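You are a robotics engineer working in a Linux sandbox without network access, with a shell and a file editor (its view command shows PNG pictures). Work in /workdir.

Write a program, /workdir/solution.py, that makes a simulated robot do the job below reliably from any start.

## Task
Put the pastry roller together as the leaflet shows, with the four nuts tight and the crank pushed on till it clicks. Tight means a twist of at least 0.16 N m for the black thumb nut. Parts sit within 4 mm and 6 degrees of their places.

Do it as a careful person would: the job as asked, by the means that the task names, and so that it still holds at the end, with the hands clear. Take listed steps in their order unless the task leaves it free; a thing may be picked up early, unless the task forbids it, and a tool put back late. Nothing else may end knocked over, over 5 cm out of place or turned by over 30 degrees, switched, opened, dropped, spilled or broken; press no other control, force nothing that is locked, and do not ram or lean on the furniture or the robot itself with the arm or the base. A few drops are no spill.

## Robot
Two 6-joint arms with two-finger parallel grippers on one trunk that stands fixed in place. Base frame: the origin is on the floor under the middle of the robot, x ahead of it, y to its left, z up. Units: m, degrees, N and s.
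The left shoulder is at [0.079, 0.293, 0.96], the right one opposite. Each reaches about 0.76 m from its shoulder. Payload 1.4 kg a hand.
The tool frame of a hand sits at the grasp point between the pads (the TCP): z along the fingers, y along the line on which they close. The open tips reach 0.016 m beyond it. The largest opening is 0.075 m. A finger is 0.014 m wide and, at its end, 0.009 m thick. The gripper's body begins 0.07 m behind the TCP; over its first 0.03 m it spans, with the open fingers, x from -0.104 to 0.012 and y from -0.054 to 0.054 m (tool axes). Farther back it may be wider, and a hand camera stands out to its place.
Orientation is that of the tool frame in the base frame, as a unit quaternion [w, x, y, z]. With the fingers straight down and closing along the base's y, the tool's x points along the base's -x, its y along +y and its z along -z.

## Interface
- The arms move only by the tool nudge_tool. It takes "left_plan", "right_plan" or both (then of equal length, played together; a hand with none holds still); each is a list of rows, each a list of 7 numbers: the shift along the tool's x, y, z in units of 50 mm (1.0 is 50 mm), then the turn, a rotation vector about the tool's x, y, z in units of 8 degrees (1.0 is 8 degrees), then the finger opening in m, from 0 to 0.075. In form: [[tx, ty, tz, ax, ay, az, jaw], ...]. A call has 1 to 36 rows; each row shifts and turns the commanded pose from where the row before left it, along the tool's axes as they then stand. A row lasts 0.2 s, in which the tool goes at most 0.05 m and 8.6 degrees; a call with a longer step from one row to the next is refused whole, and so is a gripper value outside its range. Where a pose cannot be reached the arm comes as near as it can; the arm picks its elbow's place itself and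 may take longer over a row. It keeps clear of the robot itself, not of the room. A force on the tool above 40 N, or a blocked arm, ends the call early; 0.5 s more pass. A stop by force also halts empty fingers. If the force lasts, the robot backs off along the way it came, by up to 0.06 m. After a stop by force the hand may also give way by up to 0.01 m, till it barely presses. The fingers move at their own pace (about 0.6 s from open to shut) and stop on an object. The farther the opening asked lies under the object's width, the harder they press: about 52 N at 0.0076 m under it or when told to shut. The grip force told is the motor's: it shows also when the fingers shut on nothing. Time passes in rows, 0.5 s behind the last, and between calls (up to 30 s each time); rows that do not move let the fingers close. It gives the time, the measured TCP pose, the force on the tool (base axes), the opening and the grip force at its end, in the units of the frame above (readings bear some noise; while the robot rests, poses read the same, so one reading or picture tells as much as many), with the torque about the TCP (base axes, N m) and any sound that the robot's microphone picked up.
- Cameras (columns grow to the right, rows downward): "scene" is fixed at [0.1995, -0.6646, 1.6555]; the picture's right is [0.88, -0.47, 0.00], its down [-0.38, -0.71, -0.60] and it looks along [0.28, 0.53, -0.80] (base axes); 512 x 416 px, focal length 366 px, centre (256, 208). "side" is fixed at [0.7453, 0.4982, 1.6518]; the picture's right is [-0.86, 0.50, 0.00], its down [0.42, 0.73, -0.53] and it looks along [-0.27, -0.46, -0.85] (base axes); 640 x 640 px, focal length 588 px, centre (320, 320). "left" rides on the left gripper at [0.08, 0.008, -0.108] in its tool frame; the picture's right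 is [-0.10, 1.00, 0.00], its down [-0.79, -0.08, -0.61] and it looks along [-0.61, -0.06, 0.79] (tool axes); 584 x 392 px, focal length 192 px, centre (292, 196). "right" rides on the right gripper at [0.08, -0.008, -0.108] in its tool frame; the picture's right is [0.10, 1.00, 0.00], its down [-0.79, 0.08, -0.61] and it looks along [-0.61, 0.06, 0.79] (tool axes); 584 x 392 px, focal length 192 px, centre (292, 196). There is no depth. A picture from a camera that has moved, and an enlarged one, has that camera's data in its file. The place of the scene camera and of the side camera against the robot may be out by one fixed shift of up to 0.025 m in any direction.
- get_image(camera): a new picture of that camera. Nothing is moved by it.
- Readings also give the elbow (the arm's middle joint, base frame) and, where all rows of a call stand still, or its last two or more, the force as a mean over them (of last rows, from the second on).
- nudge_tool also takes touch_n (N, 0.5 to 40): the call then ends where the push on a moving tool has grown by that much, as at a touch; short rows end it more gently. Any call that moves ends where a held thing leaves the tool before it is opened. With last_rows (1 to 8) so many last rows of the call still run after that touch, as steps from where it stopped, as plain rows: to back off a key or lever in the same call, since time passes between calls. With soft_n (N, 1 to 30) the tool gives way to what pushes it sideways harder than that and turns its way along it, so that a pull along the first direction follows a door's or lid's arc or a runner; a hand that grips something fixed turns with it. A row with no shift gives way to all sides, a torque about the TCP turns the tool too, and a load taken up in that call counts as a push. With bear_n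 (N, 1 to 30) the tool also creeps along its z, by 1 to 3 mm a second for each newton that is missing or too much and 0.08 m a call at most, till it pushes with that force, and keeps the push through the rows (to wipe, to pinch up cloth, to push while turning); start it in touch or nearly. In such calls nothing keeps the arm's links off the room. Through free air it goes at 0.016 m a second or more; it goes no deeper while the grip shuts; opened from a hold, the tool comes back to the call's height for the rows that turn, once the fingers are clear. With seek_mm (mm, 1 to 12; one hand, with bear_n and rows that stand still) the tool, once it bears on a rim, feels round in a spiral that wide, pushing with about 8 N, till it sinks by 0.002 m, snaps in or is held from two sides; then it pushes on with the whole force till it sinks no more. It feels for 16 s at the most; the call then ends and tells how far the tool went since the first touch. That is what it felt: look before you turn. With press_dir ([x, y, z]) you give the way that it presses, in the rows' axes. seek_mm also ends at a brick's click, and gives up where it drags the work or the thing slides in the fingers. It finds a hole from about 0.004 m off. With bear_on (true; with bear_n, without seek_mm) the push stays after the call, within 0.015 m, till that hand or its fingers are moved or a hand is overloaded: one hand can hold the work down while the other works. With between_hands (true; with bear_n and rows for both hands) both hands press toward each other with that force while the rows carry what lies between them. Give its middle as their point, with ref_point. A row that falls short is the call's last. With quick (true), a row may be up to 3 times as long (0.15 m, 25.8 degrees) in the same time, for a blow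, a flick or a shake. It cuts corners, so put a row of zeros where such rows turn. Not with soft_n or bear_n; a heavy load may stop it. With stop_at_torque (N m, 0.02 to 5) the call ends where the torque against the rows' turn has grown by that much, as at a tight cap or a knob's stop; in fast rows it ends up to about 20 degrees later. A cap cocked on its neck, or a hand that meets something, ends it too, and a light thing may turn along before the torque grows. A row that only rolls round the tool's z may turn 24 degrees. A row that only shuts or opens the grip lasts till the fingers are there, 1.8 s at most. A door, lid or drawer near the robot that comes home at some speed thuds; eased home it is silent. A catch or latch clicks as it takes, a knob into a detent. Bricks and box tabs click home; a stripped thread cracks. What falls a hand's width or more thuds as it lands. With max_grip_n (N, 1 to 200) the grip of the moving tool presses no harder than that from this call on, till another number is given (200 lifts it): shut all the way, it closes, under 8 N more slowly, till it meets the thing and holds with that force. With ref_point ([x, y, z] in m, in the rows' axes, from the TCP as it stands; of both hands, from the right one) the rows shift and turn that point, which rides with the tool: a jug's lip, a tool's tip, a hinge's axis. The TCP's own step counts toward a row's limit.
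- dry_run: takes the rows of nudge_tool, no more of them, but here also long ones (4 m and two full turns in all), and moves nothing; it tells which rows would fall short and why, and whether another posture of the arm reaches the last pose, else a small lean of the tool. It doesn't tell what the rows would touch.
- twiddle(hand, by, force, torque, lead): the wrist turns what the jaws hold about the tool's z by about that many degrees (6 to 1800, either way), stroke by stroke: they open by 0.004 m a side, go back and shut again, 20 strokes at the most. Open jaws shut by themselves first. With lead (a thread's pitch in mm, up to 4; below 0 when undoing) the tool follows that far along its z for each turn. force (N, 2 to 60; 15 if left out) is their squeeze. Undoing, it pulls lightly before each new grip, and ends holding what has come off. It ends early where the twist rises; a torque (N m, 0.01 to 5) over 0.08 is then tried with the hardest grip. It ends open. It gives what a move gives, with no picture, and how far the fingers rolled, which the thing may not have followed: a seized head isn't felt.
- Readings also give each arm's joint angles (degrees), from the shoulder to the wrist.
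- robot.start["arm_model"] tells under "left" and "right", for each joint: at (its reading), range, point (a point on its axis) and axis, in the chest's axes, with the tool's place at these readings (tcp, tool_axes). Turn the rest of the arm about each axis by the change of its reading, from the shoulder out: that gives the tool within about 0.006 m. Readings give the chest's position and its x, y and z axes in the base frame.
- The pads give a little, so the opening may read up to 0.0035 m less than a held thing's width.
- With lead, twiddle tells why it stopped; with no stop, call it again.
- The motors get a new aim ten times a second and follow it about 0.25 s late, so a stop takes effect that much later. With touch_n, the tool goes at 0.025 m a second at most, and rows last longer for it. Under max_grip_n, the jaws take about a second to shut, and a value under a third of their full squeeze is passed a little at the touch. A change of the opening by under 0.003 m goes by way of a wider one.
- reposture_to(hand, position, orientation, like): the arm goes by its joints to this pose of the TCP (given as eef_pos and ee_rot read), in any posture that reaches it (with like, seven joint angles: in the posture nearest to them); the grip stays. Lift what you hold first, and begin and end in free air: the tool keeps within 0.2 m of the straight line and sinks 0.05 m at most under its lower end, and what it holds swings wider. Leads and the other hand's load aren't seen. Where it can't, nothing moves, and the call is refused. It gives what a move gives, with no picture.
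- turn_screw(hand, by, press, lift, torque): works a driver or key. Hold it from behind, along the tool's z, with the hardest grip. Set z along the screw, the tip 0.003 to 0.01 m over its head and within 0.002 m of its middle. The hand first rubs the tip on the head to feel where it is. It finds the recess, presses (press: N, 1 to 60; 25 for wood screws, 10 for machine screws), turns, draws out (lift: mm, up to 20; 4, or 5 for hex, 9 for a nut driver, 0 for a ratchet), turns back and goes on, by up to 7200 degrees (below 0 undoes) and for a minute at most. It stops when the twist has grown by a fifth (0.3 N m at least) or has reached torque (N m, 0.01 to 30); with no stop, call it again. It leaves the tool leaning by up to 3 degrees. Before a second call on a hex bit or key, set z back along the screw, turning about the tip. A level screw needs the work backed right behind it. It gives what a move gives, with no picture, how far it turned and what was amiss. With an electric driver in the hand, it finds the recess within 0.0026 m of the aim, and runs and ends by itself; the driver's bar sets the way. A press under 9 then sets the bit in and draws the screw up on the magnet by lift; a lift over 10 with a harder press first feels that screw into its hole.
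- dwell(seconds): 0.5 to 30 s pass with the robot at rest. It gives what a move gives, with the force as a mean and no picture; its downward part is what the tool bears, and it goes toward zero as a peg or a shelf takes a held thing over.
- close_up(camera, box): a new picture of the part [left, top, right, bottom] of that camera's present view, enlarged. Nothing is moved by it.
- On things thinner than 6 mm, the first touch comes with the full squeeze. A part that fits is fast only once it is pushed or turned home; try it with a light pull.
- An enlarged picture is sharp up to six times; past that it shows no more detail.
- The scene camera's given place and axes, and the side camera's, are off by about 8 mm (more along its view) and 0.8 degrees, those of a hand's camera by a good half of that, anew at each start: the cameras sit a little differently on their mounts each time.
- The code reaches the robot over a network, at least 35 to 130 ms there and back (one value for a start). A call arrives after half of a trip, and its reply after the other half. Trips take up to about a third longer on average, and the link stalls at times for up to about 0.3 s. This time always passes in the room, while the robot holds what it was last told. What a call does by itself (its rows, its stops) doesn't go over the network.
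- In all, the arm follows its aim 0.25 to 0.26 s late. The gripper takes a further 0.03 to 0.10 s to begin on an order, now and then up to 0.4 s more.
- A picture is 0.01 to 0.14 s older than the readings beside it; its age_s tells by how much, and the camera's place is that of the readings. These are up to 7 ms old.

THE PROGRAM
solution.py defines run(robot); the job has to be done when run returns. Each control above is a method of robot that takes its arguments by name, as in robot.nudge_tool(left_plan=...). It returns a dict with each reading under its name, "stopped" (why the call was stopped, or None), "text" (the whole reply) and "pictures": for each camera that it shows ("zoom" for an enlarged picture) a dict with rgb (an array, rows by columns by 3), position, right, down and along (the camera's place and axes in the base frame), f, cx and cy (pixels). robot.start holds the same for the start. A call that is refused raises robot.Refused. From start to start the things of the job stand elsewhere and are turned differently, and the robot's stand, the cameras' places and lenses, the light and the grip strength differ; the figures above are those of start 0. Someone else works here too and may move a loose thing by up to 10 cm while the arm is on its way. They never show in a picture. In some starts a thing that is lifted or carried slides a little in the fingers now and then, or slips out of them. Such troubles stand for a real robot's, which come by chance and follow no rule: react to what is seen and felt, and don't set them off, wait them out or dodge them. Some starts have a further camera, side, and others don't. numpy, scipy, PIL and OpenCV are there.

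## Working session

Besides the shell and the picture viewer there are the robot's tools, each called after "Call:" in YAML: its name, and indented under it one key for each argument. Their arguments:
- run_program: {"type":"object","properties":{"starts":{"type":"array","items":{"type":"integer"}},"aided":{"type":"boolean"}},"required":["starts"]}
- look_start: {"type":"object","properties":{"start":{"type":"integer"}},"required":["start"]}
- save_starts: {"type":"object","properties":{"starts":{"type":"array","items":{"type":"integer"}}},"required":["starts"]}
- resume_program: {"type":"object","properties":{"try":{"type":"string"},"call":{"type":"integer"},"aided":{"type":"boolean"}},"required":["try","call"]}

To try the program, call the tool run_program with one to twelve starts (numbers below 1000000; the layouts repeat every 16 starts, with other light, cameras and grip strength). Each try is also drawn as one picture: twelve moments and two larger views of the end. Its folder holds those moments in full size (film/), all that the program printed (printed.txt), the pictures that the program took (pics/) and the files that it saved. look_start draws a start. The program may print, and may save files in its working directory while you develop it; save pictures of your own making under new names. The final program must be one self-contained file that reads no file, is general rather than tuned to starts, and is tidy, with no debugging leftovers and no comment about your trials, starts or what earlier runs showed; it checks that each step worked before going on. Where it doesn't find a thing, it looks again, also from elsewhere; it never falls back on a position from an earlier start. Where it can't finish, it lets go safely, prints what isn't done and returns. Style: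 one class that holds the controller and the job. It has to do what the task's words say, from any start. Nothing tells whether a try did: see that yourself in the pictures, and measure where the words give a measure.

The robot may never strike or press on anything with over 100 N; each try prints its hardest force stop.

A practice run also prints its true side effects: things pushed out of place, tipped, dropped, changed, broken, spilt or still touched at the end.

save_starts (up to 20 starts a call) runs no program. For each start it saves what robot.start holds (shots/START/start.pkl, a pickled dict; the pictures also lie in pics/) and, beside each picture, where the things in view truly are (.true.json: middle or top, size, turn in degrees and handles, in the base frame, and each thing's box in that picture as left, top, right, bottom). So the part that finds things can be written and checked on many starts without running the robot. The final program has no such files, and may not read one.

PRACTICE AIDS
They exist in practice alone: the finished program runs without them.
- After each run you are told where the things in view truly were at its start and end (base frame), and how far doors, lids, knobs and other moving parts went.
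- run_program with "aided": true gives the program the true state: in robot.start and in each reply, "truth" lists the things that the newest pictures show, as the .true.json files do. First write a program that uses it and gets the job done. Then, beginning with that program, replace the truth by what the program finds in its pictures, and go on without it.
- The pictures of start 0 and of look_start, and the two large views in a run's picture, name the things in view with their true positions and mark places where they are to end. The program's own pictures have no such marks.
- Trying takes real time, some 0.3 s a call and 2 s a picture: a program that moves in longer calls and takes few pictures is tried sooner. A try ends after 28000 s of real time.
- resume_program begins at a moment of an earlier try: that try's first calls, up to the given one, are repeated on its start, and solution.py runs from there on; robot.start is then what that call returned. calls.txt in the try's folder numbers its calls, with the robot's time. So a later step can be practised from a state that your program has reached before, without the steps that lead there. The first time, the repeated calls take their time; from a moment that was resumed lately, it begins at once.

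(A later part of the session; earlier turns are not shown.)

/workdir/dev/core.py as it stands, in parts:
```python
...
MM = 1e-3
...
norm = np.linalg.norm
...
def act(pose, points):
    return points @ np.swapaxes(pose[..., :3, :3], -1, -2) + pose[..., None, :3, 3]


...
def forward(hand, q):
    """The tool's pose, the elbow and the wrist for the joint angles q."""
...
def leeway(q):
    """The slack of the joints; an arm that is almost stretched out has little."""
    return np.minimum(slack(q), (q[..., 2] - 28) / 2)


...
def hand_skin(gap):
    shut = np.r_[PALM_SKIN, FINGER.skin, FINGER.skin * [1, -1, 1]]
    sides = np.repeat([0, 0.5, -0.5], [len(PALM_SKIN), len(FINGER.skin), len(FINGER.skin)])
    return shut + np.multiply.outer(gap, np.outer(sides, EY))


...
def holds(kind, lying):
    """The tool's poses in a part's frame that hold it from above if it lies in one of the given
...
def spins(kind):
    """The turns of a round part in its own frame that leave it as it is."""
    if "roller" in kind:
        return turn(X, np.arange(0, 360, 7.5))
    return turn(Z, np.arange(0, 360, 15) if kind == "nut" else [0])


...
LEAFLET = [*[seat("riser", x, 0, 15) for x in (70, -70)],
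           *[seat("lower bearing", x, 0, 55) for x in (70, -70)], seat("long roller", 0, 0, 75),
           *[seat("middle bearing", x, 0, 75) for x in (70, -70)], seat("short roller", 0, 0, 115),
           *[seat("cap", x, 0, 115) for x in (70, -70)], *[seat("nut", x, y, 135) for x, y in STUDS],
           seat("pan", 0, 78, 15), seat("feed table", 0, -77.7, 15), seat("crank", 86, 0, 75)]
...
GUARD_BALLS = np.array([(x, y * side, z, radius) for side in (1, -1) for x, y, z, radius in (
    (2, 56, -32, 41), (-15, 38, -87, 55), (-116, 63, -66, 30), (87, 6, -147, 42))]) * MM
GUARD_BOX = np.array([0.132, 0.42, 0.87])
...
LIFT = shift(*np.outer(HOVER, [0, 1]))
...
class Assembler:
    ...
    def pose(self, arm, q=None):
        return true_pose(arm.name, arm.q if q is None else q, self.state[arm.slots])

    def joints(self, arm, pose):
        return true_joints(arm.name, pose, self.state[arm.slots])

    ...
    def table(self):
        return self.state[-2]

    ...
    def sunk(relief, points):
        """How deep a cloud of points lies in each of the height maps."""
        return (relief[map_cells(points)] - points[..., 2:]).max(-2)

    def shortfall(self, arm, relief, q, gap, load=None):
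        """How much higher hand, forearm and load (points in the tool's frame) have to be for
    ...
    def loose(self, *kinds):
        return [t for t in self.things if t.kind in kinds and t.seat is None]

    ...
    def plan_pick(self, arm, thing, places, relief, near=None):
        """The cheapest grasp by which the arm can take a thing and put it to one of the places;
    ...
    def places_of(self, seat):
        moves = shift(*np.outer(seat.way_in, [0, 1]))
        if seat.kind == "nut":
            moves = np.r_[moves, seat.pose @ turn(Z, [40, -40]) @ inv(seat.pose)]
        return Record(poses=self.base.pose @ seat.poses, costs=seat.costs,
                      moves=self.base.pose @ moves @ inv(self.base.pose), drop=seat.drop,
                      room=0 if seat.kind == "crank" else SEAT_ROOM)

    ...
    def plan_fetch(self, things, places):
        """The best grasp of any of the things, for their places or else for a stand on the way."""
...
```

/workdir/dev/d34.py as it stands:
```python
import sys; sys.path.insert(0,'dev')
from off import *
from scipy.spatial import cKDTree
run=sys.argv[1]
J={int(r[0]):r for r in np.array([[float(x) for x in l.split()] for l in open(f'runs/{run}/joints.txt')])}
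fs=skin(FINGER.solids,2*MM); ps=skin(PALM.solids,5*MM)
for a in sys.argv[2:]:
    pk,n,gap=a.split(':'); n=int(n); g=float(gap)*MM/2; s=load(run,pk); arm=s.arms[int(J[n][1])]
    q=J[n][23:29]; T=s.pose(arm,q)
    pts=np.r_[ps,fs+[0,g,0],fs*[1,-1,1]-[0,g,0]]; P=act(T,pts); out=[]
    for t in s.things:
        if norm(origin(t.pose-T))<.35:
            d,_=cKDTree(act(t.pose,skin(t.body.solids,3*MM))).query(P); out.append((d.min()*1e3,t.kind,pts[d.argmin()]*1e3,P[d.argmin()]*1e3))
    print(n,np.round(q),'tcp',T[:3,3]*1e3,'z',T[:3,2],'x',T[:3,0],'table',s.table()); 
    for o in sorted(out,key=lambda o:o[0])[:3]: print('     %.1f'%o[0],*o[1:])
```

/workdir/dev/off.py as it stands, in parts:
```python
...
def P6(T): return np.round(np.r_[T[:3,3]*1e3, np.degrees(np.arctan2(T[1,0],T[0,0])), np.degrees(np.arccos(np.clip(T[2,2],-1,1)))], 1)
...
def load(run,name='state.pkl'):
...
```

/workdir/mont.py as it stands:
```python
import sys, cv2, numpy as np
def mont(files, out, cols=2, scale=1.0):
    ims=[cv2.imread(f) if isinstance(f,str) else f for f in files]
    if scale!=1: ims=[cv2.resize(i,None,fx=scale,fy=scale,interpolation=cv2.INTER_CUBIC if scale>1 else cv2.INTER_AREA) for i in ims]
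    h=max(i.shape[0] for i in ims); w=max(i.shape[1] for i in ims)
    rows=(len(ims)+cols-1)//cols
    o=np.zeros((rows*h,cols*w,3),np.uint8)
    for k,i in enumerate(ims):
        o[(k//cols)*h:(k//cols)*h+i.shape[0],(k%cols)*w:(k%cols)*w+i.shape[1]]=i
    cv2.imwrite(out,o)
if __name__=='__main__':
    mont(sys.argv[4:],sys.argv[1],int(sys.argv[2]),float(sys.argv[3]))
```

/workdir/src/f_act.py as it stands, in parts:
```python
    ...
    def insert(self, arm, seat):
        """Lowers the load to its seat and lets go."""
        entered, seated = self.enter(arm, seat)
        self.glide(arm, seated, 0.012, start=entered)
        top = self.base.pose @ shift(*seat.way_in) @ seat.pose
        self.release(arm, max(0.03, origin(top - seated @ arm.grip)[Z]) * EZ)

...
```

```bash
cd /workdir; for r in runs/054_start12{1,2,3,7} runs/051_start{104,105,106,107,108,93,94,95,96,97,98,100}; do echo $r $(stat -c %y $r/s0.pkl | cut -c12-19) $(stat -c %y $r/s10.pkl | cut -c12-19) $(stat -c %y $r/log.txt | cut -c12-19) $(tail -1 $r/log.txt); done; uptime; for r in 121 122 123 127; do grep -h "STEP 16" -A80 runs/054_start$r/log.txt | grep "ENTER\|PUSH\|release crank\|SEATED" | tail -9 | cut -c1-200; echo; done
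```

```text
runs/054_start121 02:34:07 02:56:52 03:32:49 [994 2078] END cpu 366 mem 478
runs/054_start122 02:34:15 02:44:19 03:36:55 [1108 2220] END cpu 332 mem 421
runs/054_start123 02:34:19 02:44:24 03:20:47 [771 1662] END cpu 241 mem 455
runs/054_start127 02:33:58 02:50:51 03:25:44 [842 1896] END cpu 320 mem 471
runs/051_start104 23:53:40 00:11:25 01:01:41 [959 1992] END cpu 399 mem 452
runs/051_start105 23:56:23 00:17:51 01:01:44 [909 1996] END cpu 439 mem 501
runs/051_start106 23:56:46 00:12:44 01:19:55 [1329 2853] END cpu 759 mem 566
runs/051_start107 23:56:54 00:10:52 01:21:28 [1327 2703] END cpu 634 mem 493
runs/051_start108 23:57:38 00:14:20 00:55:06 [790 1845] END cpu 426 mem 459
runs/051_start93 23:54:44 00:08:58 00:53:26 [817 1834] END cpu 340 mem 443
runs/051_start94 23:56:10 00:10:01 00:53:21 [791 1804] END cpu 329 mem 428
runs/051_start95 23:53:14 00:31:21 01:14:46 [1046 2755] END cpu 870 mem 515
runs/051_start96 23:51:45 00:14:27 01:48:03 [1451 3981] END cpu 1616 mem 483
runs/051_start97 23:52:43 00:08:18 00:57:39 [866 1885] END cpu 314 mem 482
runs/051_start98 23:51:46 00:05:49 00:52:13 [838 1855] END cpu 327 mem 448
runs/051_start100 23:53:53 00:09:18 01:03:40 [1026 2174] END cpu 458 mem 440
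 03:39:50 up 11:09,  0 users,  load average: 0.11, 0.17, 0.22
[980 2042]   ENTER True aim [90.   1.2 76.2  0.  15. ] at [99.  -1.2 74.4  0.9 15. ] F [ 4.85  0.73 -0.2 ]
[981 2044]   ENTER True aim [90.   2.4 77.1  0.  15. ] at [98.6 -1.  76.8  1.1 15.2] F [ 3.43  0.41 -0.8 ]
[982 2046]   ENTER True aim [90.   1.8 75.7  0.  15. ] at [92.8  1.9 75.4  0.3 14.9] F [ 3.14  0.73 -1.  ]
[983 2047]   ENTER True aim [85.   1.8 75.7  0.  15. ] at [86.9  1.7 74.9  0.1 15. ] F [ 2.55  0.86 -0.8 ]
[984 2049]   PUSH False hub [84.68  2.56 76.25] axis [-0.05  0.35] F [ 4.65  0.74 -0.9 ] M [-0.01  0.08 -0.09] gap 50.2
[985 2052]   PUSH True hub [81.84  2.98 75.19] axis [-0.53  0.31] F [-0.03 -0.6  -1.6 ] M [-0.06 -0.28  0.24] gap 49.9
[986 2053]   PUSH True hub [84.27  0.66 74.39] axis [-0.1   0.38] F [-0.54 -0.67 -0.5 ] M [-0.1  -0.35 -0.07] gap 49.9
[986 2053]   release crank [85.  -0.7 74.7  0.  15.4]
[992 2068] SEATED crank [ -0.1   0.7   0.5 -86.3  -0.3   0.5] merits [0.44 0.43 0.44 0.39 0.46 0.36 0.5  0.52 0.55 0.57 0.64 0.64]

[1075 2164]   release crank [221.1  10.6  20.1 -59.7   1.8]
[1098 2197]   ENTER True aim [90. -0. 75. -0. 15.] at [92.  -1.5 73.8  0.4 15. ] F [ 1.12 -2.6  -0.4 ]
[1099 2198]   ENTER True aim [85. -0. 75. -0. 15.] at [87.  -1.  73.6  0.3 15.1] F [ 1.99 -3.92 -1.8 ]
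[1100 2200]   PUSH False hub [83.17 -0.57 74.84] axis [-0.03  0.24] F [ 2.97 -0.64 -1.5 ] M [ 0.01  0.04 -0.08] gap 49.5
[1101 2202]   PUSH True hub [80.12 -0.62 73.58] axis [-0.14  0.54] F [ 5.59 -3.04 -3.81] M [-0.02  0.19 -0.18] gap 49.5
[1102 2204]   PUSH True hub [82.23  0.33 73.95] axis [0.06 0.63] F [-0.79  1.75 -1.  ] M [-0.14 -0.2   0.06] gap 49.5
[1102 2204]   release crank [83.3  1.3 73.4 -0.  15.7]
[1106 2210] SEATED crank [ -1.   -0.3  -0.7 -88.2   1.2   0.4] merits [0.3  0.45 0.42 0.29 0.3  0.24 0.26 0.26 0.28 0.28 0.34 0.37]

[739 1603]   release crank [232.3  99.4  18.4 -97.8   2.1]
[760 1638]   ENTER True aim [90.  -0.  75.  -0.  52.5] at [90.4 -0.5 74.5  0.3 52.4] F [ 1.46 -1.91 -0.8 ]
[761 1639]   ENTER True aim [85.  -0.  75.  -0.  52.5] at [87.6 -1.  73.5  0.3 52.2] F [ 1.13 -2.16  0.2 ]
[762 1641]   PUSH False hub [85.31 -0.87 74.42] axis [-0.56  0.12] F [ 4.56 -2.11 -1.81] M [ 0.11  0.32 -0.18] gap 50.2
[763 1643]   PUSH False hub [83.98 -0.69 74.75] axis [-1.68  0.19] F [ 4.58 -0.5   0.49] M [ 0.05  0.29 -0.08] gap 50.2
[764 1646]   PUSH True hub [82.29 -1.61 74.96] axis [-2.3  -0.01] F [ 6.3   1.9  -1.22] M [-0.3   0.38 -0.02] gap 50.2
[765 1647]   PUSH True hub [88.15 -0.96 73.54] axis [-0.98  1.06] F [ 1.8  -1.65  0.5 ] M [ 0.16  0.17 -0.25] gap 50.2
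[765 1647]   release crank [88.2 -0.7 74.4 -1.1 52.3]
[769 1652] SEATED crank [  3.5  -0.9   0.2 -88.5   0.4   0.2] merits [0.48 0.63 0.69 0.47 0.45 0.33 0.36 0.4  0.39 0.41 0.41 0.36]

[815 1834]   release crank [-131.6  233.3   16.2  -25.6    2. ]
[833 1874]   ENTER True aim [90.  -0.  75.   0.   7.5] at [91.6 -1.  73.5  0.1  7.7] F [ 1.46  0.51 -0.31]
[834 1874]   ENTER True aim [85.  -0.  75.   0.   7.5] at [87.2 -1.1 73.7  0.1  7.7] F [ 1.98  0.35 -0.01]
[835 1877]   PUSH True hub [84.51 -0.96 74.17] axis [0.08 0.15] F [ 3.64  0.88 -0.53] M [-0.02  0.25 -0.05] gap 49.7
[836 1878]   PUSH True hub [85.58 -1.26 74.16] axis [0.27 0.29] F [ 0.67  0.45 -0.  ] M [ 0.01  0.3  -0.08] gap 49.7
[836 1878]   release crank [84.9 -1.8 75.2  0.3  7.5]
[840 1887] SEATED crank [  1.2   0.2   0.3 -96.6   0.2   1.6] merits [0.33 0.3  0.3  0.29 0.28 0.25 0.28 0.31 0.35 0.42 0.42 0.6 ]
```

```bash
cd /workdir && dev/L 054_start121 215 300 "base left|base right|settle" | cut -c1-190
```

```text
[217 416] shut 21.1
[219 417] inspect middle bearing pic 219 merit 0.76 score 0.82 share 0.91 gap 21.1 moved [-0.5 -0.2 1. 0.1 -0.4 0. ] 
[221 424] inspect middle bearing pic 221 merit 0.70 score 0.79 share 0.89 gap 21.1 moved [-0.1 0.1 0.4 -0.2 -0.1 0.2] 
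[224 425] inspect middle bearing pic 224 merit 0.69 score 0.78 share 0.89 gap 21.1 moved [0.2 -0. -0.4 0.2 -0.2 0. ] 
[226 426] ENTER True aim [70. 0. 138. -180. 0.] at [70.2 0.3 138.1 -179.9 0.1] F [0.4 -0.02 -0.8 ]
[227 427] ENTER True aim [70. 0. 133. -180. 0.] at [70.4 -0.5 133.2 -179.9 0.1] F [-0.16 0.71 -0.3 ]
[228 429] glide True off [-0.1 -0.1 14.7 0.1 0.1 0.2] F [2.1, 1.1, 12.6]
[228 429] release middle bearing [68.8 -0.1 91.4 179.5 0.2]
[231 432] SEATED middle bearing [0.3 0.4 17. 0.1 0.7 -0.2] merits [0.34 0.48 0.68 0.67 0.63 0.61]
[231 432] PRESS
[232 434] shut 0.1
[235 439] glide True off [1.5 0.7 28.2 0.6 -0.9 -0. ] F [1.1, 1.7, 20.0]
[238 442] SEATED middle bearing [-1. 0.2 17.4 -0.3 2.6 0.1] merits [0.45 0.69 0.74 0.76 0.73 0.49]
[238 442] PRESS
[239 444] shut 0.2
[242 448] glide True off [1.1 0.9 28.2 0.5 -1.2 -0.2] F [0.8, 1.6, 19.4]
[245 451] SEATED middle bearing [-1.1 0.2 17.5 -0.3 2.6 0.1] merits [0.44 0.69 0.72 0.73 0.71 0.5 ]
[245 451] PRESS
[246 453] shut 0.2
[249 456] glide True off [0.9 0.6 28. 0.6 -1.1 0.1] F [-0.7, 0.7, 21.0]
[252 459] SEATED middle bearing [-1. 0.1 17.4 -0.3 2.6 0.1] merits [0.46 0.7 0.72 0.73 0.71 0.45]
[252 459] PRESS
[253 461] shut 0.0
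[256 464] glide True off [0.9 1. 28.1 0.8 -0.9 -0. ] F [0.8, 1.5, 19.9]
[258 468] SETBACK the middle bearing does not sit at its place
[264 477] search middle bearing 3
[264 477] REFIND middle bearing [356.4 -181.3 836.9 93.2 2.6] -> [356.5 -180.7 837.3 93. 2.2] 
[264 477] STEP 5 middle bearing
[266 488] SEATED middle bearing [0.6 2.6 20.7 1.2 0.9 0. ] merits [0.44 0.49 0.8 0.82 0.84 0.73]
[266 488] PRESS
[267 490] shut 0.0
[273 497] glide True off [0.2 0. 28.5 -1.1 0.7 -0. ] F [0.6, -3.6, 17.9]
[276 500] SEATED middle bearing [-0.9 -0.5 16.9 -0.5 1.2 0.1] merits [0.41 0.61 0.71 0.72 0.67 0.57]
[276 500] PRESS
[277 502] shut 0.0
[281 506] glide True off [-1.1 -0.5 28. -0.8 0.9 0.3] F [2.0, -4.3, 19.4]
[284 510] SEATED middle bearing [-0.8 -0.6 17.1 -1. 1.2 0.2] merits [0.38 0.64 0.72 0.74 0.68 0.59]
[284 510] PRESS
[285 512] shut 0.0
[289 517] glide True off [0.6 0.6 29.7 -1.3 2.8 0.3] F [-2.7, -7.9, 19.4]
[292 520] SEATED middle bearing [-0.9 -0.3 18.1 0.2 1.2 0.2] merits [0.39 0.58 0.69 0.72 0.71 0.63]
[292 520] PRESS
[293 522] shut 0.2
[297 527] glide True off [0.5 0.6 28.2 -1.8 2. 0.9] F [-1.3, -7.4, 18.3]
[299 530] SETBACK the middle bearing does not sit at its place
```

```bash
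cd /workdir && dev/L 054_start121 440 500 "base left|base right|settle|shut" | cut -c1-170 | head -40; grep -h "long roller\|short roller" runs/054_start12*/log.txt runs/051_*/log.txt | grep "SEATED" | cut -c1-90; python3 mont.py /tmp/m.png 2 1.2 runs/054_start121/o0231_seat.jpg runs/054_start121/o0266_seat.jpg runs/054_start121/o0284_seat.jpg runs/054_start121/o0292_seat.jpg; grep -n "def roller_shape" -A14 src/b_shape.py
```

```text
[441 759] SEATED middle bearing [-1.1 -0.1 16.9 -0.4 2.8 0. ] merits [0.25 0.73 0.75 0.76 0.74 0.31]
[441 759] PRESS
[445 764] glide True off [0.7 0.1 30.2 0.1 -1.4 -0. ] F [-3.8, -1.2, 23.1]
[447 768] SETBACK the middle bearing does not sit at its place
[453 777] search middle bearing 3
[453 777] REFIND middle bearing [356.4 -181.8 836.4 93. 2.8] -> [358.1 -179.2 817.2 92.7 0.6] 
[453 777] STEP 5 middle bearing
[455 787] SEATED middle bearing [0.8 0.3 1.9 0.1 0.2 -0.2] merits [0.8 0.79 0.68 0.56 0.38 0.36]
[455 787] DUMP 6
[455 787] STEP 6 middle bearing
[459 804] sight middle bearing pic 459 merit 0.84 score 0.84 share 1.00 moved [-1.5 3.6 0.5 1.1 -0.2 -0.2] 
[459 804] PICK middle bearing left cost 8.2 skew 0 gap 42 tool [228.4 319.7 781.4 -114.1 164.7] grip [-0. -2.3 36.7]
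[464 813] inspect middle bearing pic 464 merit 0.67 score 0.81 share 0.85 gap 21.1 moved [-2.2 0.2 -0.3 -0. 0.1 -0.2] 
[466 819] release middle bearing [295.4 3. 4.9 26.8 0.4]
[469 822] sight middle bearing pic 469 merit 0.86 score 0.86 share 1.00 moved [-0.5 -1.9 1.1 0.2 -0.1 0.1] 
[473 834] sight middle bearing pic 473 merit 0.77 score 0.80 share 1.00 moved [0.5 0.6 -0.6 -0.3 -0. -0.2] 
[473 834] sight nut pic 473 merit 0.47 score 0.65 share 0.54 moved [1. 0.3 0.8 0.1 0. -0. ] 
[473 834] PICK middle bearing right cost 2.2 skew 0 gap 42 tool [341. 45.5 790. -150. 179.8] grip [0. 0. 41.]
[478 840] inspect middle bearing pic 478 merit 0.65 score 0.73 share 1.00 gap 21.4 moved [-0.7 -0.1 -1.6 0.3 -0.3 0.1] 
[480 845] inspect middle bearing pic 480 merit 0.67 score 0.76 share 1.00 gap 21.4 moved [-0.1 0.1 0.1 -0.4 0.3 -0. ] 
[483 846] inspect middle bearing pic 483 merit 0.67 score 0.76 share 1.00 gap 21.4 moved [0. 0. -0. -0.1 0. -0.1] 
[488 849] inspect middle bearing pic 488 merit 0.67 score 0.75 share 1.00 gap 21.4 moved [-0. -0. 0. 0.1 0. 0. ] 
[490 851] ENTER True aim [-70. 0. 138. 0. 0.] at [-70.8 0.4 138.9 0.1 0.4] F [-0.16 0.61 -1.1 ]
[491 852] ENTER True aim [-70. 0. 133. 0. 0.] at [-70.1 0.9 133.6 0.2 0.4] F [0.04 0.6 -0.6 ]
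[492 853] release middle bearing [-70.8 0.3 79.3 0.3 0.9]
[495 856] SEATED middle bearing [-1. 1.3 1. -0.2 -0.6 0. ] merits [0.79 0.79 0.62 0.41 0.38 0.3 ]
[495 856] DUMP 7
[495 856] STEP 7 short roller
[498 864] sight short roller pic 498 merit 0.64 score 0.64 share 1.00 moved [2.2 1.3 1.9 -0. 0.4 0.2] 
[498 864] PICK short roller right cost 0.7 skew 0 gap 59 tool [310.2 -499. 780.8 89.8 180. ] grip [-18. 0. 9.]
[211 404] SEATED long roller [ 0.9 -0.1  0.7  0.  -1.  -0.2] merits [0.56]
[517 888] SEATED short roller [-0.1  0.7  0.2 -0.  -0.5 -0.3] merits [0.67]
[203 342] SEATED long roller [ 1.2  0.6  1.5  0.  -0.4 -0.1] merits [0.56]
[274 438] SEATED short roller [ 1.6  1.1  1.2 -0.  -0.4 -0.1] merits [0.65]
[190 321] SEATED long roller [-1.9 -0.7  1.4  0.   0.   0. ] merits [0.56]
[258 417] SEATED short roller [-0.3 -0.3  1.4  0.  -0.3  0.1] merits [0.62]
[238 478] SEATED long roller [-0.3 -0.7  1.6 -0.  -0.1  0.4] merits [0.61]
[359 646] SEATED short roller [ 0.5 -0.6  2.2  0.  -0.8  0.2] merits [0.62]
[206 352] SEATED long roller [ 0.3  0.4  1.   0.  -0.2  0. ] merits [0.61]
[278 456] SEATED short roller [ 0.3  0.6  0.8  0.  -0.9 -0.1] merits [0.61]
[193 335] SEATED long roller [ 0.7  0.1  1.6  0.  -0.6  0.2] merits [0.57]
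[272 437] SEATED short roller [ 0.8  0.9  0.1 -0.  -0.6  0.2] merits [0.69]
[252 537] SEATED long roller [ 0.4 -0.3  0.9 -0.  -0.5 -0.6] merits [0.54]
[345 694] SEATED short roller [ 0.9 -1.   0.2 -0.  -0.7 -0.2] merits [0.64]
[211 416] SEATED long roller [2.1 0.3 2.7 0.  0.2 0.1] merits [0.57]
[275 515] SEATED short roller [-0.6  0.7  1.7  0.  -0.5  0.2] merits [0.62]
[201 368] SEATED long roller [-1.3  0.7  1.3  0.   0.3 -0. ] merits [0.44]
[287 483] SEATED short roller [-2.   0.6  1.6  0.  -0.3  0.3] merits [0.49]
[198 427] SEATED long roller [ 0.7  0.9  1.4  0.  -0.5 -0.2] merits [0.57]
[264 539] SEATED short roller [ 0.5 -0.6  0.3 -0.  -0.5 -0. ] merits [0.62]
[203 364] SEATED long roller [ 0.5  0.5  1.5 -0.  -0.6  0.1] merits [0.58]
[274 473] SEATED short roller [-0.1  0.8  1.8 -0.   0.2  0.3] merits [0.73]
[193 343] SEATED long roller [ 1.4  0.3  1.4  0.  -0.7 -0.2] merits [0.63]
[277 466] SEATED short roller [ 0.9 -0.5  0.2 -0.  -1.1  0.1] merits [0.67]
[437 1192] SEATED long roller [-1.1  0.3  1.7 -0.   0.1  0.3] merits [0.65]
[529 1361] SEATED short roller [-0.9 -0.2  2.5 -0.  -1.   0. ] merits [0.63]
[236 491] SEATED long roller [ 1.1  0.5  2.  -0.  -0.3  0.2] merits [0.63]
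[326 650] SEATED short roller [-0.6 -0.4  2.3 -0.  -0.4 -0. ] merits [0.59]
[191 359] SEATED long roller [ 1.8  0.6  1.5  0.   0.8 -0.1] merits [0.55]
[269 472] SEATED short roller [-1.   0.9  0.8  0.   0.2 -0.1] merits [0.58]
[199 352] SEATED long roller [ 0.8  0.5  1.7 -0.  -0.5  0.3] merits [0.58]
[278 453] SEATED short roller [-0.9  1.   1.8 -0.  -0.2  0.4] merits [0.68]
147:def roller_shape(end):
148-    return shape(rod((-56, 0, 0), (56, 0, 0), 19.4, STEEL),
149-                 rod((56, 0, 0), (end, 0, 0), 6, ends=(False, True), step=1.2),
150-                 rod((-84, 0, 0), (-56, 0, 0), 6, ends=(False, False)),
151-                 rod((-95, 0, 0), (-84, 0, 0), 20.8, WHITE),
152-                 anchor=(-89.5, 0, 0, RIDGED), period=360, grain=5)
153-
154-
155-def nut_shape():
156-    return shape(rod((0, 0, 6), (0, 0, 18), 13.2, BLACK, step=2),
157-                 rod((0, 0, 0), (0, 0, 6), 8.5, ends=(True, False)),
158-                 ring(18 * EZ, EZ, 4.3), ring(0 * EZ, -EZ, 4.3),
159-                 anchor=(0, 0, 11, BLACK), period=0, grain=3)
160-
161-
```

View /tmp/m.png

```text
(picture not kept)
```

```bash
cd /workdir && dev/L 054_start122 136 165 "base left|base right" | cut -c1-170 | head -50; echo; dev/L 054_start122 445 490 "base left|base right" | cut -c1-170 | head -50; echo;  dev/L 054_start122 835 875 "base left|base right" | cut -c1-170 | head -50; echo; grep "STEP 14" -A50 runs/054_start122/log.txt | grep -v "base " | cut -c1-170 | grep -B30 -m1 "SEATED pan"
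```

```text
[138 263] sight lower bearing pic 138 merit 0.79 score 0.79 share 1.00 moved [-3.6 -2.9 0.7 0.7 0.3 -0.3] 
[138 263] sight cap pic 138 merit 0.78 score 0.78 share 0.87 moved [-2.7 -3.5 -1. -0.5 1.2 0.2] 
[138 263] sight middle bearing pic 138 merit 0.79 score 0.79 share 0.63 moved [2.2 -1.1 1.5 0.3 -0.4 0.4] 
[138 263] PICK lower bearing left cost 11.5 skew 0 gap 42 tool [485.2 234.1 769.7 157.5 150.3] grip [0. 32.5 26.8]
[139 265] settle 1 [-1.5 3.1 -12. -0.9 0. -0.1] -> [-1.2 0.3 -0.1 -0. -0.4 0.1]
[140 266] glide True off [1. -0.1 6.4 -0.3 -0. 0.2] F [-3.2, -0.3, 5.3]
[141 267] glide True off [1.3 1.1 6.2 -0.4 -0.2 0.1] F [-5.2, 0.5, 11.9]
[141 267] settle 1 [-4. 0.3 -5.1 -0.3 -0. 0.2] -> [-3.8 1.5 -5. -0.4 -0.2 0.1]
[142 268] glide True off [1.4 1.6 6.3 -0.3 -0.2 -0. ] F [-6.1, -0.6, 14.0]
[143 268] glide True off [2. -0.1 6.3 -0.3 -0.5 0.1] F [-8.0, -0.3, 19.9]
[143 268] settle 2 [-3.8 1.5 -5. -0.4 -0.2 0.1] -> [-4.8 0.7 -4.6 -0.3 -0.5 0.1]
[144 270] glide True off [-3.6 -2.6 -27.1 1. 1. -0.1] F [0.0, -0.4, -0.1]
[144 270] SETBACK the fingers did not get to the lower bearing
[145 271] STEP 3 lower bearing
[148 274] sight lower bearing pic 148 merit 0.79 score 0.79 share 1.00 moved [-0.7 -1.2 -0.1 -0.1 0.2 -0.1] 
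[148 274] sight cap pic 148 merit 0.78 score 0.78 share 0.94 moved [-0.5 -0.5 0.1 -0.1 -0.1 -0.1] 
[148 274] sight middle bearing pic 148 merit 0.76 score 0.76 share 0.66 moved [0.7 -0.8 0.3 -0. -0.2 -0.3] 
[148 274] PICK lower bearing left cost 14.5 skew 15 gap 48 tool [485.7 232.1 766. 172.4 150.1] grip [0. 32.5 23.3]
[149 276] settle 1 [-3. 2. -12.9 -0.2 0.4 -0.2] -> [0.9 -1.4 -0.4 0.5 0.1 -0.2]
[150 278] glide True off [1.2 0.5 5.4 -0.4 -0. 0.2] F [-3.4, -0.1, 5.1]
[151 278] glide True off [1.2 1.9 4.5 -0.5 -0. -0.1] F [-3.9, -0.3, 11.0]
[151 278] settle 1 [-3.7 0.7 -4.1 -0.4 -0. 0.2] -> [-3. 2.1 -3.4 -0.5 -0. -0.1]
[152 279] glide True off [1.8 1.1 4.5 -0.9 -0.5 0. ] F [-6.0, 0.0, 14.3]
[153 280] glide True off [1.9 2.1 4.5 -1. -0.5 0.1] F [-7.0, -0.7, 14.9]
[153 280] settle 2 [-3. 2.1 -3.4 -0.5 -0. -0.1] -> [-3.7 2.3 -3.1 -1. -0.5 0.1]
[154 281] glide True off [-0.5 -5.9 -17.3 2.3 0.5 0. ] F [-1.0, -0.3, -0.7]
[154 281] SETBACK the fingers did not get to the lower bearing
[154 281] STEP 3 lower bearing
[157 285] sight lower bearing pic 157 merit 0.71 score 0.71 share 1.00 moved [-0.2 -0.9 -0.2 -0.1 -0.2 -0.2] 
[157 285] sight cap pic 157 merit 0.75 score 0.79 share 1.00 moved [-0.5 -0.1 0.3 0.1 -0. 0. ] 
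[157 285] sight middle bearing pic 157 merit 0.77 score 0.77 share 0.68 moved [0.3 -0.5 -0. 0.1 -0. -0.6] 
[157 285] PICK lower bearing left cost 15.4 skew 15 gap 48 tool [497.4 226.4 764.3 172. 135. ] grip [0. 20.4 21.9]
[158 286] settle 1 [-4.3 1.4 -10. -0.1 1.1 -0.6] -> [-3.3 -0.3 -1.3 -0.1 -0.6 0.2]
[160 288] settle 1 [2.5 -0.8 0. 0.3 0.2 0.2] -> [-3. 0.3 0.6 -0.2 -0.2 -0.1]
[160 288] settle 0 [-3. 0.3 0.6 -0.2 -0.2 -0.1] -> [-3. 0.3 0.6 -0.2 -0.2 -0.1]
[161 290] shut 21.4
[162 291] glide True off [-10.7 1.6 -11.7 0.2 2.6 0.2] F [-0.2, -0.1, -3.8]
[163 291] inspect lower bearing pic 163 merit 0.90 score 0.90 share 1.00 gap 21.4 moved [2. -0.1 -0.9 -0.1 0.6 -0.5] 
[165 295] inspect lower bearing pic 165 merit 0.94 score 0.94 share 1.00 gap 21.4 moved [0.1 0.1 -0. -0. 0.1 -0.1] 

[445 769] shut 25.9
[446 773] STOPPED nudge_tool stopped in row 15 (right hand): the torque grew by the amount asked; the commanded pose is now the measured one
[450 778] stroke 70 (33, True) T [0.1, 0.27, 0.56] F [3.4, 0.4, 2.4] gap 25.9
[453 784] settle 1 [3.8 0.6 4.3 -0.1 0.3 0.7] -> [-0.3 0.2 -1. 0.1 -0.1 -0. ]
[454 785] shut 26.0
[456 788] stroke SLOW 70 (3, True) T [-0.02, 0.0, 0.52] F [-1.3, -1.1, -1.2] gap 25.9
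[458 790] glide True off [23.8 8.9 3.8 6.4 1.9 -0.9] F [0.4, 0.3, -0.4]
[459 790] SEATED nut [-0.1 0.3 0.7 0.4 0. 0. ] merits [0.66 0.66]
[459 790] DUMP 11
[459 790] STEP 11 nut
[462 799] sight nut pic 462 merit 0.82 score 0.85 share 1.00 moved [-0.8 5.5 8.3 0. 0. 0. ] 
[465 803] sight nut pic 465 merit 0.80 score 0.80 share 1.00 moved [-0.1 1. 1.1 -0.1 0.1 0. ] 
[468 809] sight nut pic 468 merit 0.59 score 0.73 share 1.00 moved [2.5 -1.6 0.3 0.3 -0. -0. ] 
[471 814] sight nut pic 471 merit 0.78 score 0.78 share 1.00 moved [-2.7 1.5 -0.6 -0.1 0.4 0. ] 
[471 814] SETBACK no grasp for the nut is within reach
[471 814] STEP 11 nut
[476 835] sight nut pic 476 merit 0.73 score 0.73 share 1.00 moved [6.9 -3.8 -4.2 0.4 -0.6 -0.1] 
[476 835] PICK nut left cost 18.2 skew 0 gap 48 tool [295.2 337. 768. 120.1 136.3] grip [-3.2 5.5 20.4]
[477 837] settle 1 [-9. -4.6 -19.1 0.5 -6.9 -0.3] -> [-0.4 -1.5 0.2 0.3 -0.7 -0.1]
[478 838] settle 0 [-1. 0.3 -0. 0.1 -0.1 -0.3] -> [-1. 0.3 -0. 0.1 -0.1 -0.3]
[478 838] settle 0 [-1. 0.3 -0. 0.1 -0.1 -0.3] -> [-1. 0.3 -0. 0.1 -0.1 -0.3]
[479 840] shut 25.8
[481 841] inspect nut pic 481 merit 0.80 score 0.80 share 1.00 gap 25.8 moved [1.5 0. 0.7 -0.4 -1.9 0.4] 
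[483 853] release nut [-102.3 -186.4 -0.9 -150.1 0.1]
[486 855] sight nut pic 486 merit 0.75 score 0.82 share 1.00 moved [3. -0.5 -0.6 0.3 0.1 0. ] 
[490 868] sight nut pic 490 merit 0.68 score 0.71 share 1.00 moved [6.5 4. 2. 0.4 -0.6 -0. ] 
[490 868] PICK nut right cost 3.7 skew 0 gap 48 tool [349.5 68.2 766.9 180. 179.1] grip [0. 0. 23.]

[835 1578] stroke SLOW 27 (2, True) T [0.02, 0.39, 0.57] F [6.1, 0.7, 4.3] gap 26.2
[837 1580] glide True off [0.4 0.4 -9.4 1. -1.3 -0.2] F [3.0, 2.0, -0.7]
[838 1580] SEATED nut [0. 0.2 1. 0.2 -0. -0. ] merits [0.71 0.71]
[838 1580] DUMP 13
[838 1580] STEP 13 nut
[838 1580] DRAG nut [217. 214.3 737.7 0. 0.2]
[839 1598] shut 0.0
[841 1604] sight nut pic 841 merit 0.68 score 0.75 share 1.00 moved [2.1 3.1 9.3 0.4 0.9 0. ] 
[843 1606] settle 1 [-2.3 2. -2.5 -0.1 0.2 0.1] -> [0.7 -0.2 -0.9 -0.2 -0.1 0.4]
[853 1634] search nut 3 [223.8 216.7 748.8 -0. 0.5] 0.64
[853 1634] REFIND nut [306. 194. 747. 0. 1.] -> [222.6 215.3 742.7 -0. 2.3] 
[853 1634] SETBACK no grasp for the nut is within reach
[853 1634] STEP 13 nut
[853 1634] DRAG nut [222.6 215.3 742.7 -0. 2.3]
[854 1666] shut 0.1
[856 1668] sight nut pic 856 merit 0.61 score 0.62 share 1.00 moved [-0.3 -0.4 1.8 -0. -0.3 -0. ] 
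[858 1671] settle 1 [-0.1 -0.7 -5.4 0.2 0.1 -0.1] -> [-0.6 -0.2 0.1 0. -0.3 -0.2]
[866 1685] search nut 3 [219.6 203.7 745.8 -0.1 3.6] 0.66
[866 1685] REFIND nut [230.1 186. 744.5 -0. 2.6] -> [220.9 202.2 743.8 -0.1 5.1] 
[869 1707] sight nut pic 869 merit 0.66 score 0.66 share 1.00 moved [1.5 -0. -2.4 -2. -2. 0.1] 
[869 1707] PICK nut left cost 21.4 skew 0 gap 48 tool [221.4 203.5 769.7 179.3 171.7] grip [2.3 0. 28.2]
[870 1714] settle 1 [2.5 -2.8 -14.2 -1.9 2.2 -0.2] -> [1.9 0.7 0.7 -0.2 0.5 -0.2]
[871 1715] settle 0 [-1.1 0.5 0. 0.3 -0.5 0. ] -> [-1.1 0.5 0. 0.3 -0.5 0. ]
[871 1715] settle 0 [-1.1 0.5 0. 0.3 -0.5 0. ] -> [-1.1 0.5 0. 0.3 -0.5 0. ]
[872 1716] shut 26.1
[874 1718] inspect nut pic 874 merit 0.61 score 0.62 share 1.00 gap 26.1 moved [1.2 -0. -0.4 -0.2 4.2 -0.1] 

[1018 2055] STEP 14 pan
[1022 2067] sight pan pic 1022 merit 0.61 score 0.61 share 0.98 moved [-2.3 -7.5  2.1  0.7  0.6 -0.5] 
[1022 2067] PICK pan right cost 11.1 skew 0 gap 23 tool [ 414.9 -284.5  776.3   89.1  149.4] grip [24.5 25.5 29.8]
[1023 2070]     glide True off [-4.7 -1.5 -1.3  0.4 -0.2 -0.4] F [-1.3, -0.4, 0.9]
[1024 2070]   settle 2 [-10.7  -3.3 -15.6  -1.7   0.1   0.4] -> [-0.2  2.1  0.7 -0.1  0.2  0.1]
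[1025 2072]   settle 0 [-1.2 -0.  -0.7  0.2 -0.3  0.1] -> [-1.2 -0.  -0.7  0.2 -0.3  0.1]
[1025 2072]   settle 0 [-1.2 -0.  -0.7  0.2 -0.3  0.1] -> [-1.2 -0.  -0.7  0.2 -0.3  0.1]
[1026 2073]   shut 1.3
[1028 2074] inspect pan pic 1028 merit 0.73 score 0.74 share 0.75 gap 1.3 moved [ 2.9 -0.8  1.8 -1.3  1.  -0.3] 
[1031 2086] inspect pan pic 1031 merit 0.70 score 0.70 share 0.73 gap 1.3 moved [-0.2  0.1  1.4  0.  -0.9  0.4] 
[1033 2088]     glide True off [-2.  -0.8 -5.2 -0.3  0.3  0.5] F [1.2, -0.5, -1.4]
[1034 2089]   settle 2 [-7.2  1.4 -5.1 -0.  -0.8  0.5] -> [-0.8  0.7 -3.4 -0.3 -0.   0.1]
[1035 2089] inspect pan pic 1035 merit 0.72 score 0.72 share 0.74 gap 1.3 moved [-0.   0.1  0.3 -0.2  0.1 -0. ] 
[1037 2091]   ENTER True aim [ 0.  78.  16.4 -0.   0. ] at [-1.5 80.9 18.1 -0.   0.7] F [ 0.8 -0.3  1.4]
[1038 2092]   ENTER True aim [ 0.  78.  16.4 -0.   0. ] at [-1.5 80.9 18.1 -0.   0.7] F [0.2  0.78 2.3 ]
[1039 2093]   release pan [ 0.5 81.2 17.3  0.1  0.8]
[1042 2095] SEATED pan [-0.3  0.9  1.1 -1.  -0.5  2.1] merits [0.63]
```

```bash
cd /workdir && grep -h "release pan\|release feed\|release middle" runs/054_start12*/log.txt runs/051_*/log.txt | awk '{$1="";$2="";print}' | sort | cut -c1-80 | column -c 200; grep -n "^FRAMES" -A2 src/b_shape.py; grep -n "def pan_shape" -A16 src/b_shape.py; python3 mont.py /tmp/m.png 2 1.2 runs/054_start122/o1042_seat.jpg runs/054_start122/o0841_sight.jpg runs/054_start122/o0869_sight.jpg runs/054_start122/o0138_sight.jpg
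```

```text
115:FRAMES = {"pan": (45.2, 110.8), "feed table": (-109.2, -46.3)}
116-
117-
170:def pan_shape():
171-    walls = [((-54, -27, 0), (54, -24, 25.5)), ((-54, 24, 0), (54, 27, 25.5)),
172-             ((-54, -27, 0), (-51, 27, 25.5)), ((51, -27, 0), (54, 27, 25.5))]
173-    outside = box((-53.8, -26.8, 0.5), (53.8, 26.8, 25), GOLD)
174-    rim = np.array([(-51, -24, 25), (51, -24, 25), (51, 24, 25), (-51, 24, 25), (-51, -24, 25)])
175-    return shape(piece(outside.edges, paint=outside.paint),
176-                 *[lines([a, b], EZ, np.cross(EZ, unit(b - a))) for a, b in zip(rim, rim[1:])],
177-                 *[box(low, high, step=None) for low, high in walls],
178-                 rounded=True, anchor=(0, 0, 13, GOLD), period=180, grain=5)
179-
180-
181-def feed_table_shape():
182-    return shape(box((-54, -27, 0), (-51, 27, 94), step=4), box((51, -27, 0), (54, 27, 94), step=4),
183-                 box((-51, -27, 76), (51, 27, 79), STEEL, step=4),
184-                 anchor=(0, 0, 79, STEEL), period=180, grain=6)
185-
186-bash: column: command not found
```

View /tmp/m.png

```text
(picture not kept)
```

```bash
cd /workdir && export OMP_NUM_THREADS=1; python3 dev/d34.py 054_start122 back144.pkl:143:42 back154.pkl:153:48; cat > dev/d36.py <<'E'
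import sys; sys.path.insert(0,'dev')
from off import *
for pk in ('s13.pkl','back853.pkl'):
    s=load('054_start122',pk); t=s.loose('nut')[0]; print(P6(t.pose),s.table(),[P6(x.pose) for x in s.loose('tray')])
    relief=s.relief(-1); arm=s.arms[0]; poses=t.pose@spins('nut'); hold=holds('nut',poses)
    T=(poses[:,None]@hold.poses).reshape(-1,4,4); q=s.joints(arm,LIFT[:,None]@T); lee=leeway(q).min(0)
    tips=T[:,2,:]@[0,0,.016,1]-np.abs(T[:,2,0])*.007-t.pose[2,3]-2.4*MM
    ok=(lee>2)&(tips>0); print(len(T),ok.sum())
    sf=s.shortfall(arm,relief,q[0][ok],.0396)[:,0]; o=np.argsort(sf)[:6]
    for i in o:
        TT=T[ok][i]; read=forward('left',q[0][ok][i])[0]
        beyond = np.abs(act(read, GUARD_BALLS[:, :3])) - GUARD_BOX
        print('  sf %.1f'%(sf[i]*1e3),P6(TT),'z',TT[:3,2],np.round(q[0][ok][i]),'lee %.1f'%lee[ok][i],'guard',((norm(beyond.clip(0),axis=1)-GUARD_BALLS[:,3]).min()*1e3).round(1),'hand',s.sunk(relief,act(TT,hand_skin(.0396)))[0].round(4))
    t0=time.time(); print(s.plan_pick(arm,t,s.places_of(LEAFLET[13]),relief).cost,s.plan_fetch([t],s.places_of(LEAFLET[13])).cost,time.time()-t0)
E
python3 dev/d36.py
```

```text
143 [ -6.  37. 109.   8.   9.  13.] tcp [487.17 234.01 776.02] z [ 0.47 -0.18 -0.86] x [-0.8   0.33 -0.5 ] table 0.7411244875476751
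     7.7 middle bearing [  7.    31.2  -15.84] [486.02 268.1  786.47]
     9.2 lower bearing [  3.71 -21.    16.  ] [483.73 212.87 760.13]
     20.1 cap [ -7. -30.  16.] [488.85 200.99 765.44]
153 [ -8.  38. 110.   6.  -0.  -2.] tcp [487.57 234.13 770.54] z [ 0.5  -0.05 -0.86] x [-0.85  0.12 -0.51] table 0.7411244875476751
     6.5 middle bearing [ 2.11 33.33 -4.  ] [487.91 267.63 773.49]
     6.7 lower bearing [ -9.73 -24.    13.27] [499.58 208.54 763.61]
     18.9 cap [ -8.36 -33.02  14.64] [497.98 199.68 761.59]
[217.  214.3 737.7   0.    0.2] 0.7443985476575058 [array([403. , 253. , 742.1,  -0.7,   0. ]), array([ 400.4, -375.7,  741.8,   -0.3,    0. ])]
3600 1404
  sf 0.5 [ 219.3  214.2  765.9 -179.9  165.1] z [-0.26  0.   -0.97] [-18.  29. 131.  38.   6. -19.] lee 38.2 guard 41.1 hand 0.0005
  sf 0.5 [ 219.3  214.2  765.9 -179.9  165.1] z [-0.26  0.   -0.97] [-18.  29. 131.  38.   6. -19.] lee 38.2 guard 41.1 hand 0.0005
  sf 3.0 [ 220.4  214.2  765.6 -179.9  157.6] z [-0.38  0.   -0.92] [-16.  36. 124.  46.   8. -17.] lee 31.5 guard 55.0 hand 0.003
  sf 3.0 [ 220.4  214.2  765.6 -179.9  157.6] z [-0.38  0.   -0.92] [-16.  36. 124.  46.   8. -17.] lee 31.5 guard 55.0 hand 0.003
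  sf 3.0 [ 219.3  214.2  763.4 -179.9  165.1] z [-0.26  0.   -0.97] [-18.  29. 131.  38.   6. -19.] lee 38.8 guard 39.1 hand 0.003
  sf 3.0 [ 219.3  214.2  763.4 -179.9  165.1] z [-0.26  0.   -0.97] [-18.  29. 131.  38.   6. -19.] lee 38.8 guard 39.1 hand 0.003
inf inf 15.314991235733032
[222.6 215.3 742.7  -0.    2.3] 0.7443985476575058 [array([407.4, 249.7, 746.9,  -0.1,   0. ]), array([ 400.4, -375.7,  741.8,   -0.3,    0. ])]
3600 1418
  sf 1.2 [222.7 215.7 771.2 179.9 174.7] z [-0.09 -0.01 -1.  ] [-18.  20. 139.  30.   4. -20.] lee 30.8 guard 23.2 hand 0.0012
  sf 1.2 [222.7 215.7 771.2 179.9 174.7] z [-0.09 -0.01 -1.  ] [-18.  20. 139.  30.   4. -20.] lee 30.8 guard 23.2 hand 0.0012
  sf 1.9 [223.9 215.7 771.  179.8 167.2] z [-0.22 -0.01 -0.98] [-17.  27. 132.  38.   6. -18.] lee 37.9 guard 42.2 hand 0.0019
  sf 1.9 [223.9 215.7 771.  179.8 167.2] z [-0.22 -0.01 -0.98] [-17.  27. 132.  38.   6. -18.] lee 37.9 guard 42.2 hand 0.0019
  sf 3.0 [ 222.7  216.   771.2 -165.2  174.3] z [-0.09 -0.05 -1.  ] [-15.  19. 141.  28.   6. -31.] lee 28.7 guard 23.8 hand 0.003
  sf 3.0 [ 222.7  216.   771.2 -165.2  174.3] z [-0.09 -0.05 -1.  ] [-15.  19. 141.  28.   6. -31.] lee 28.7 guard 23.8 hand 0.003
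inf inf 14.840893030166626
```

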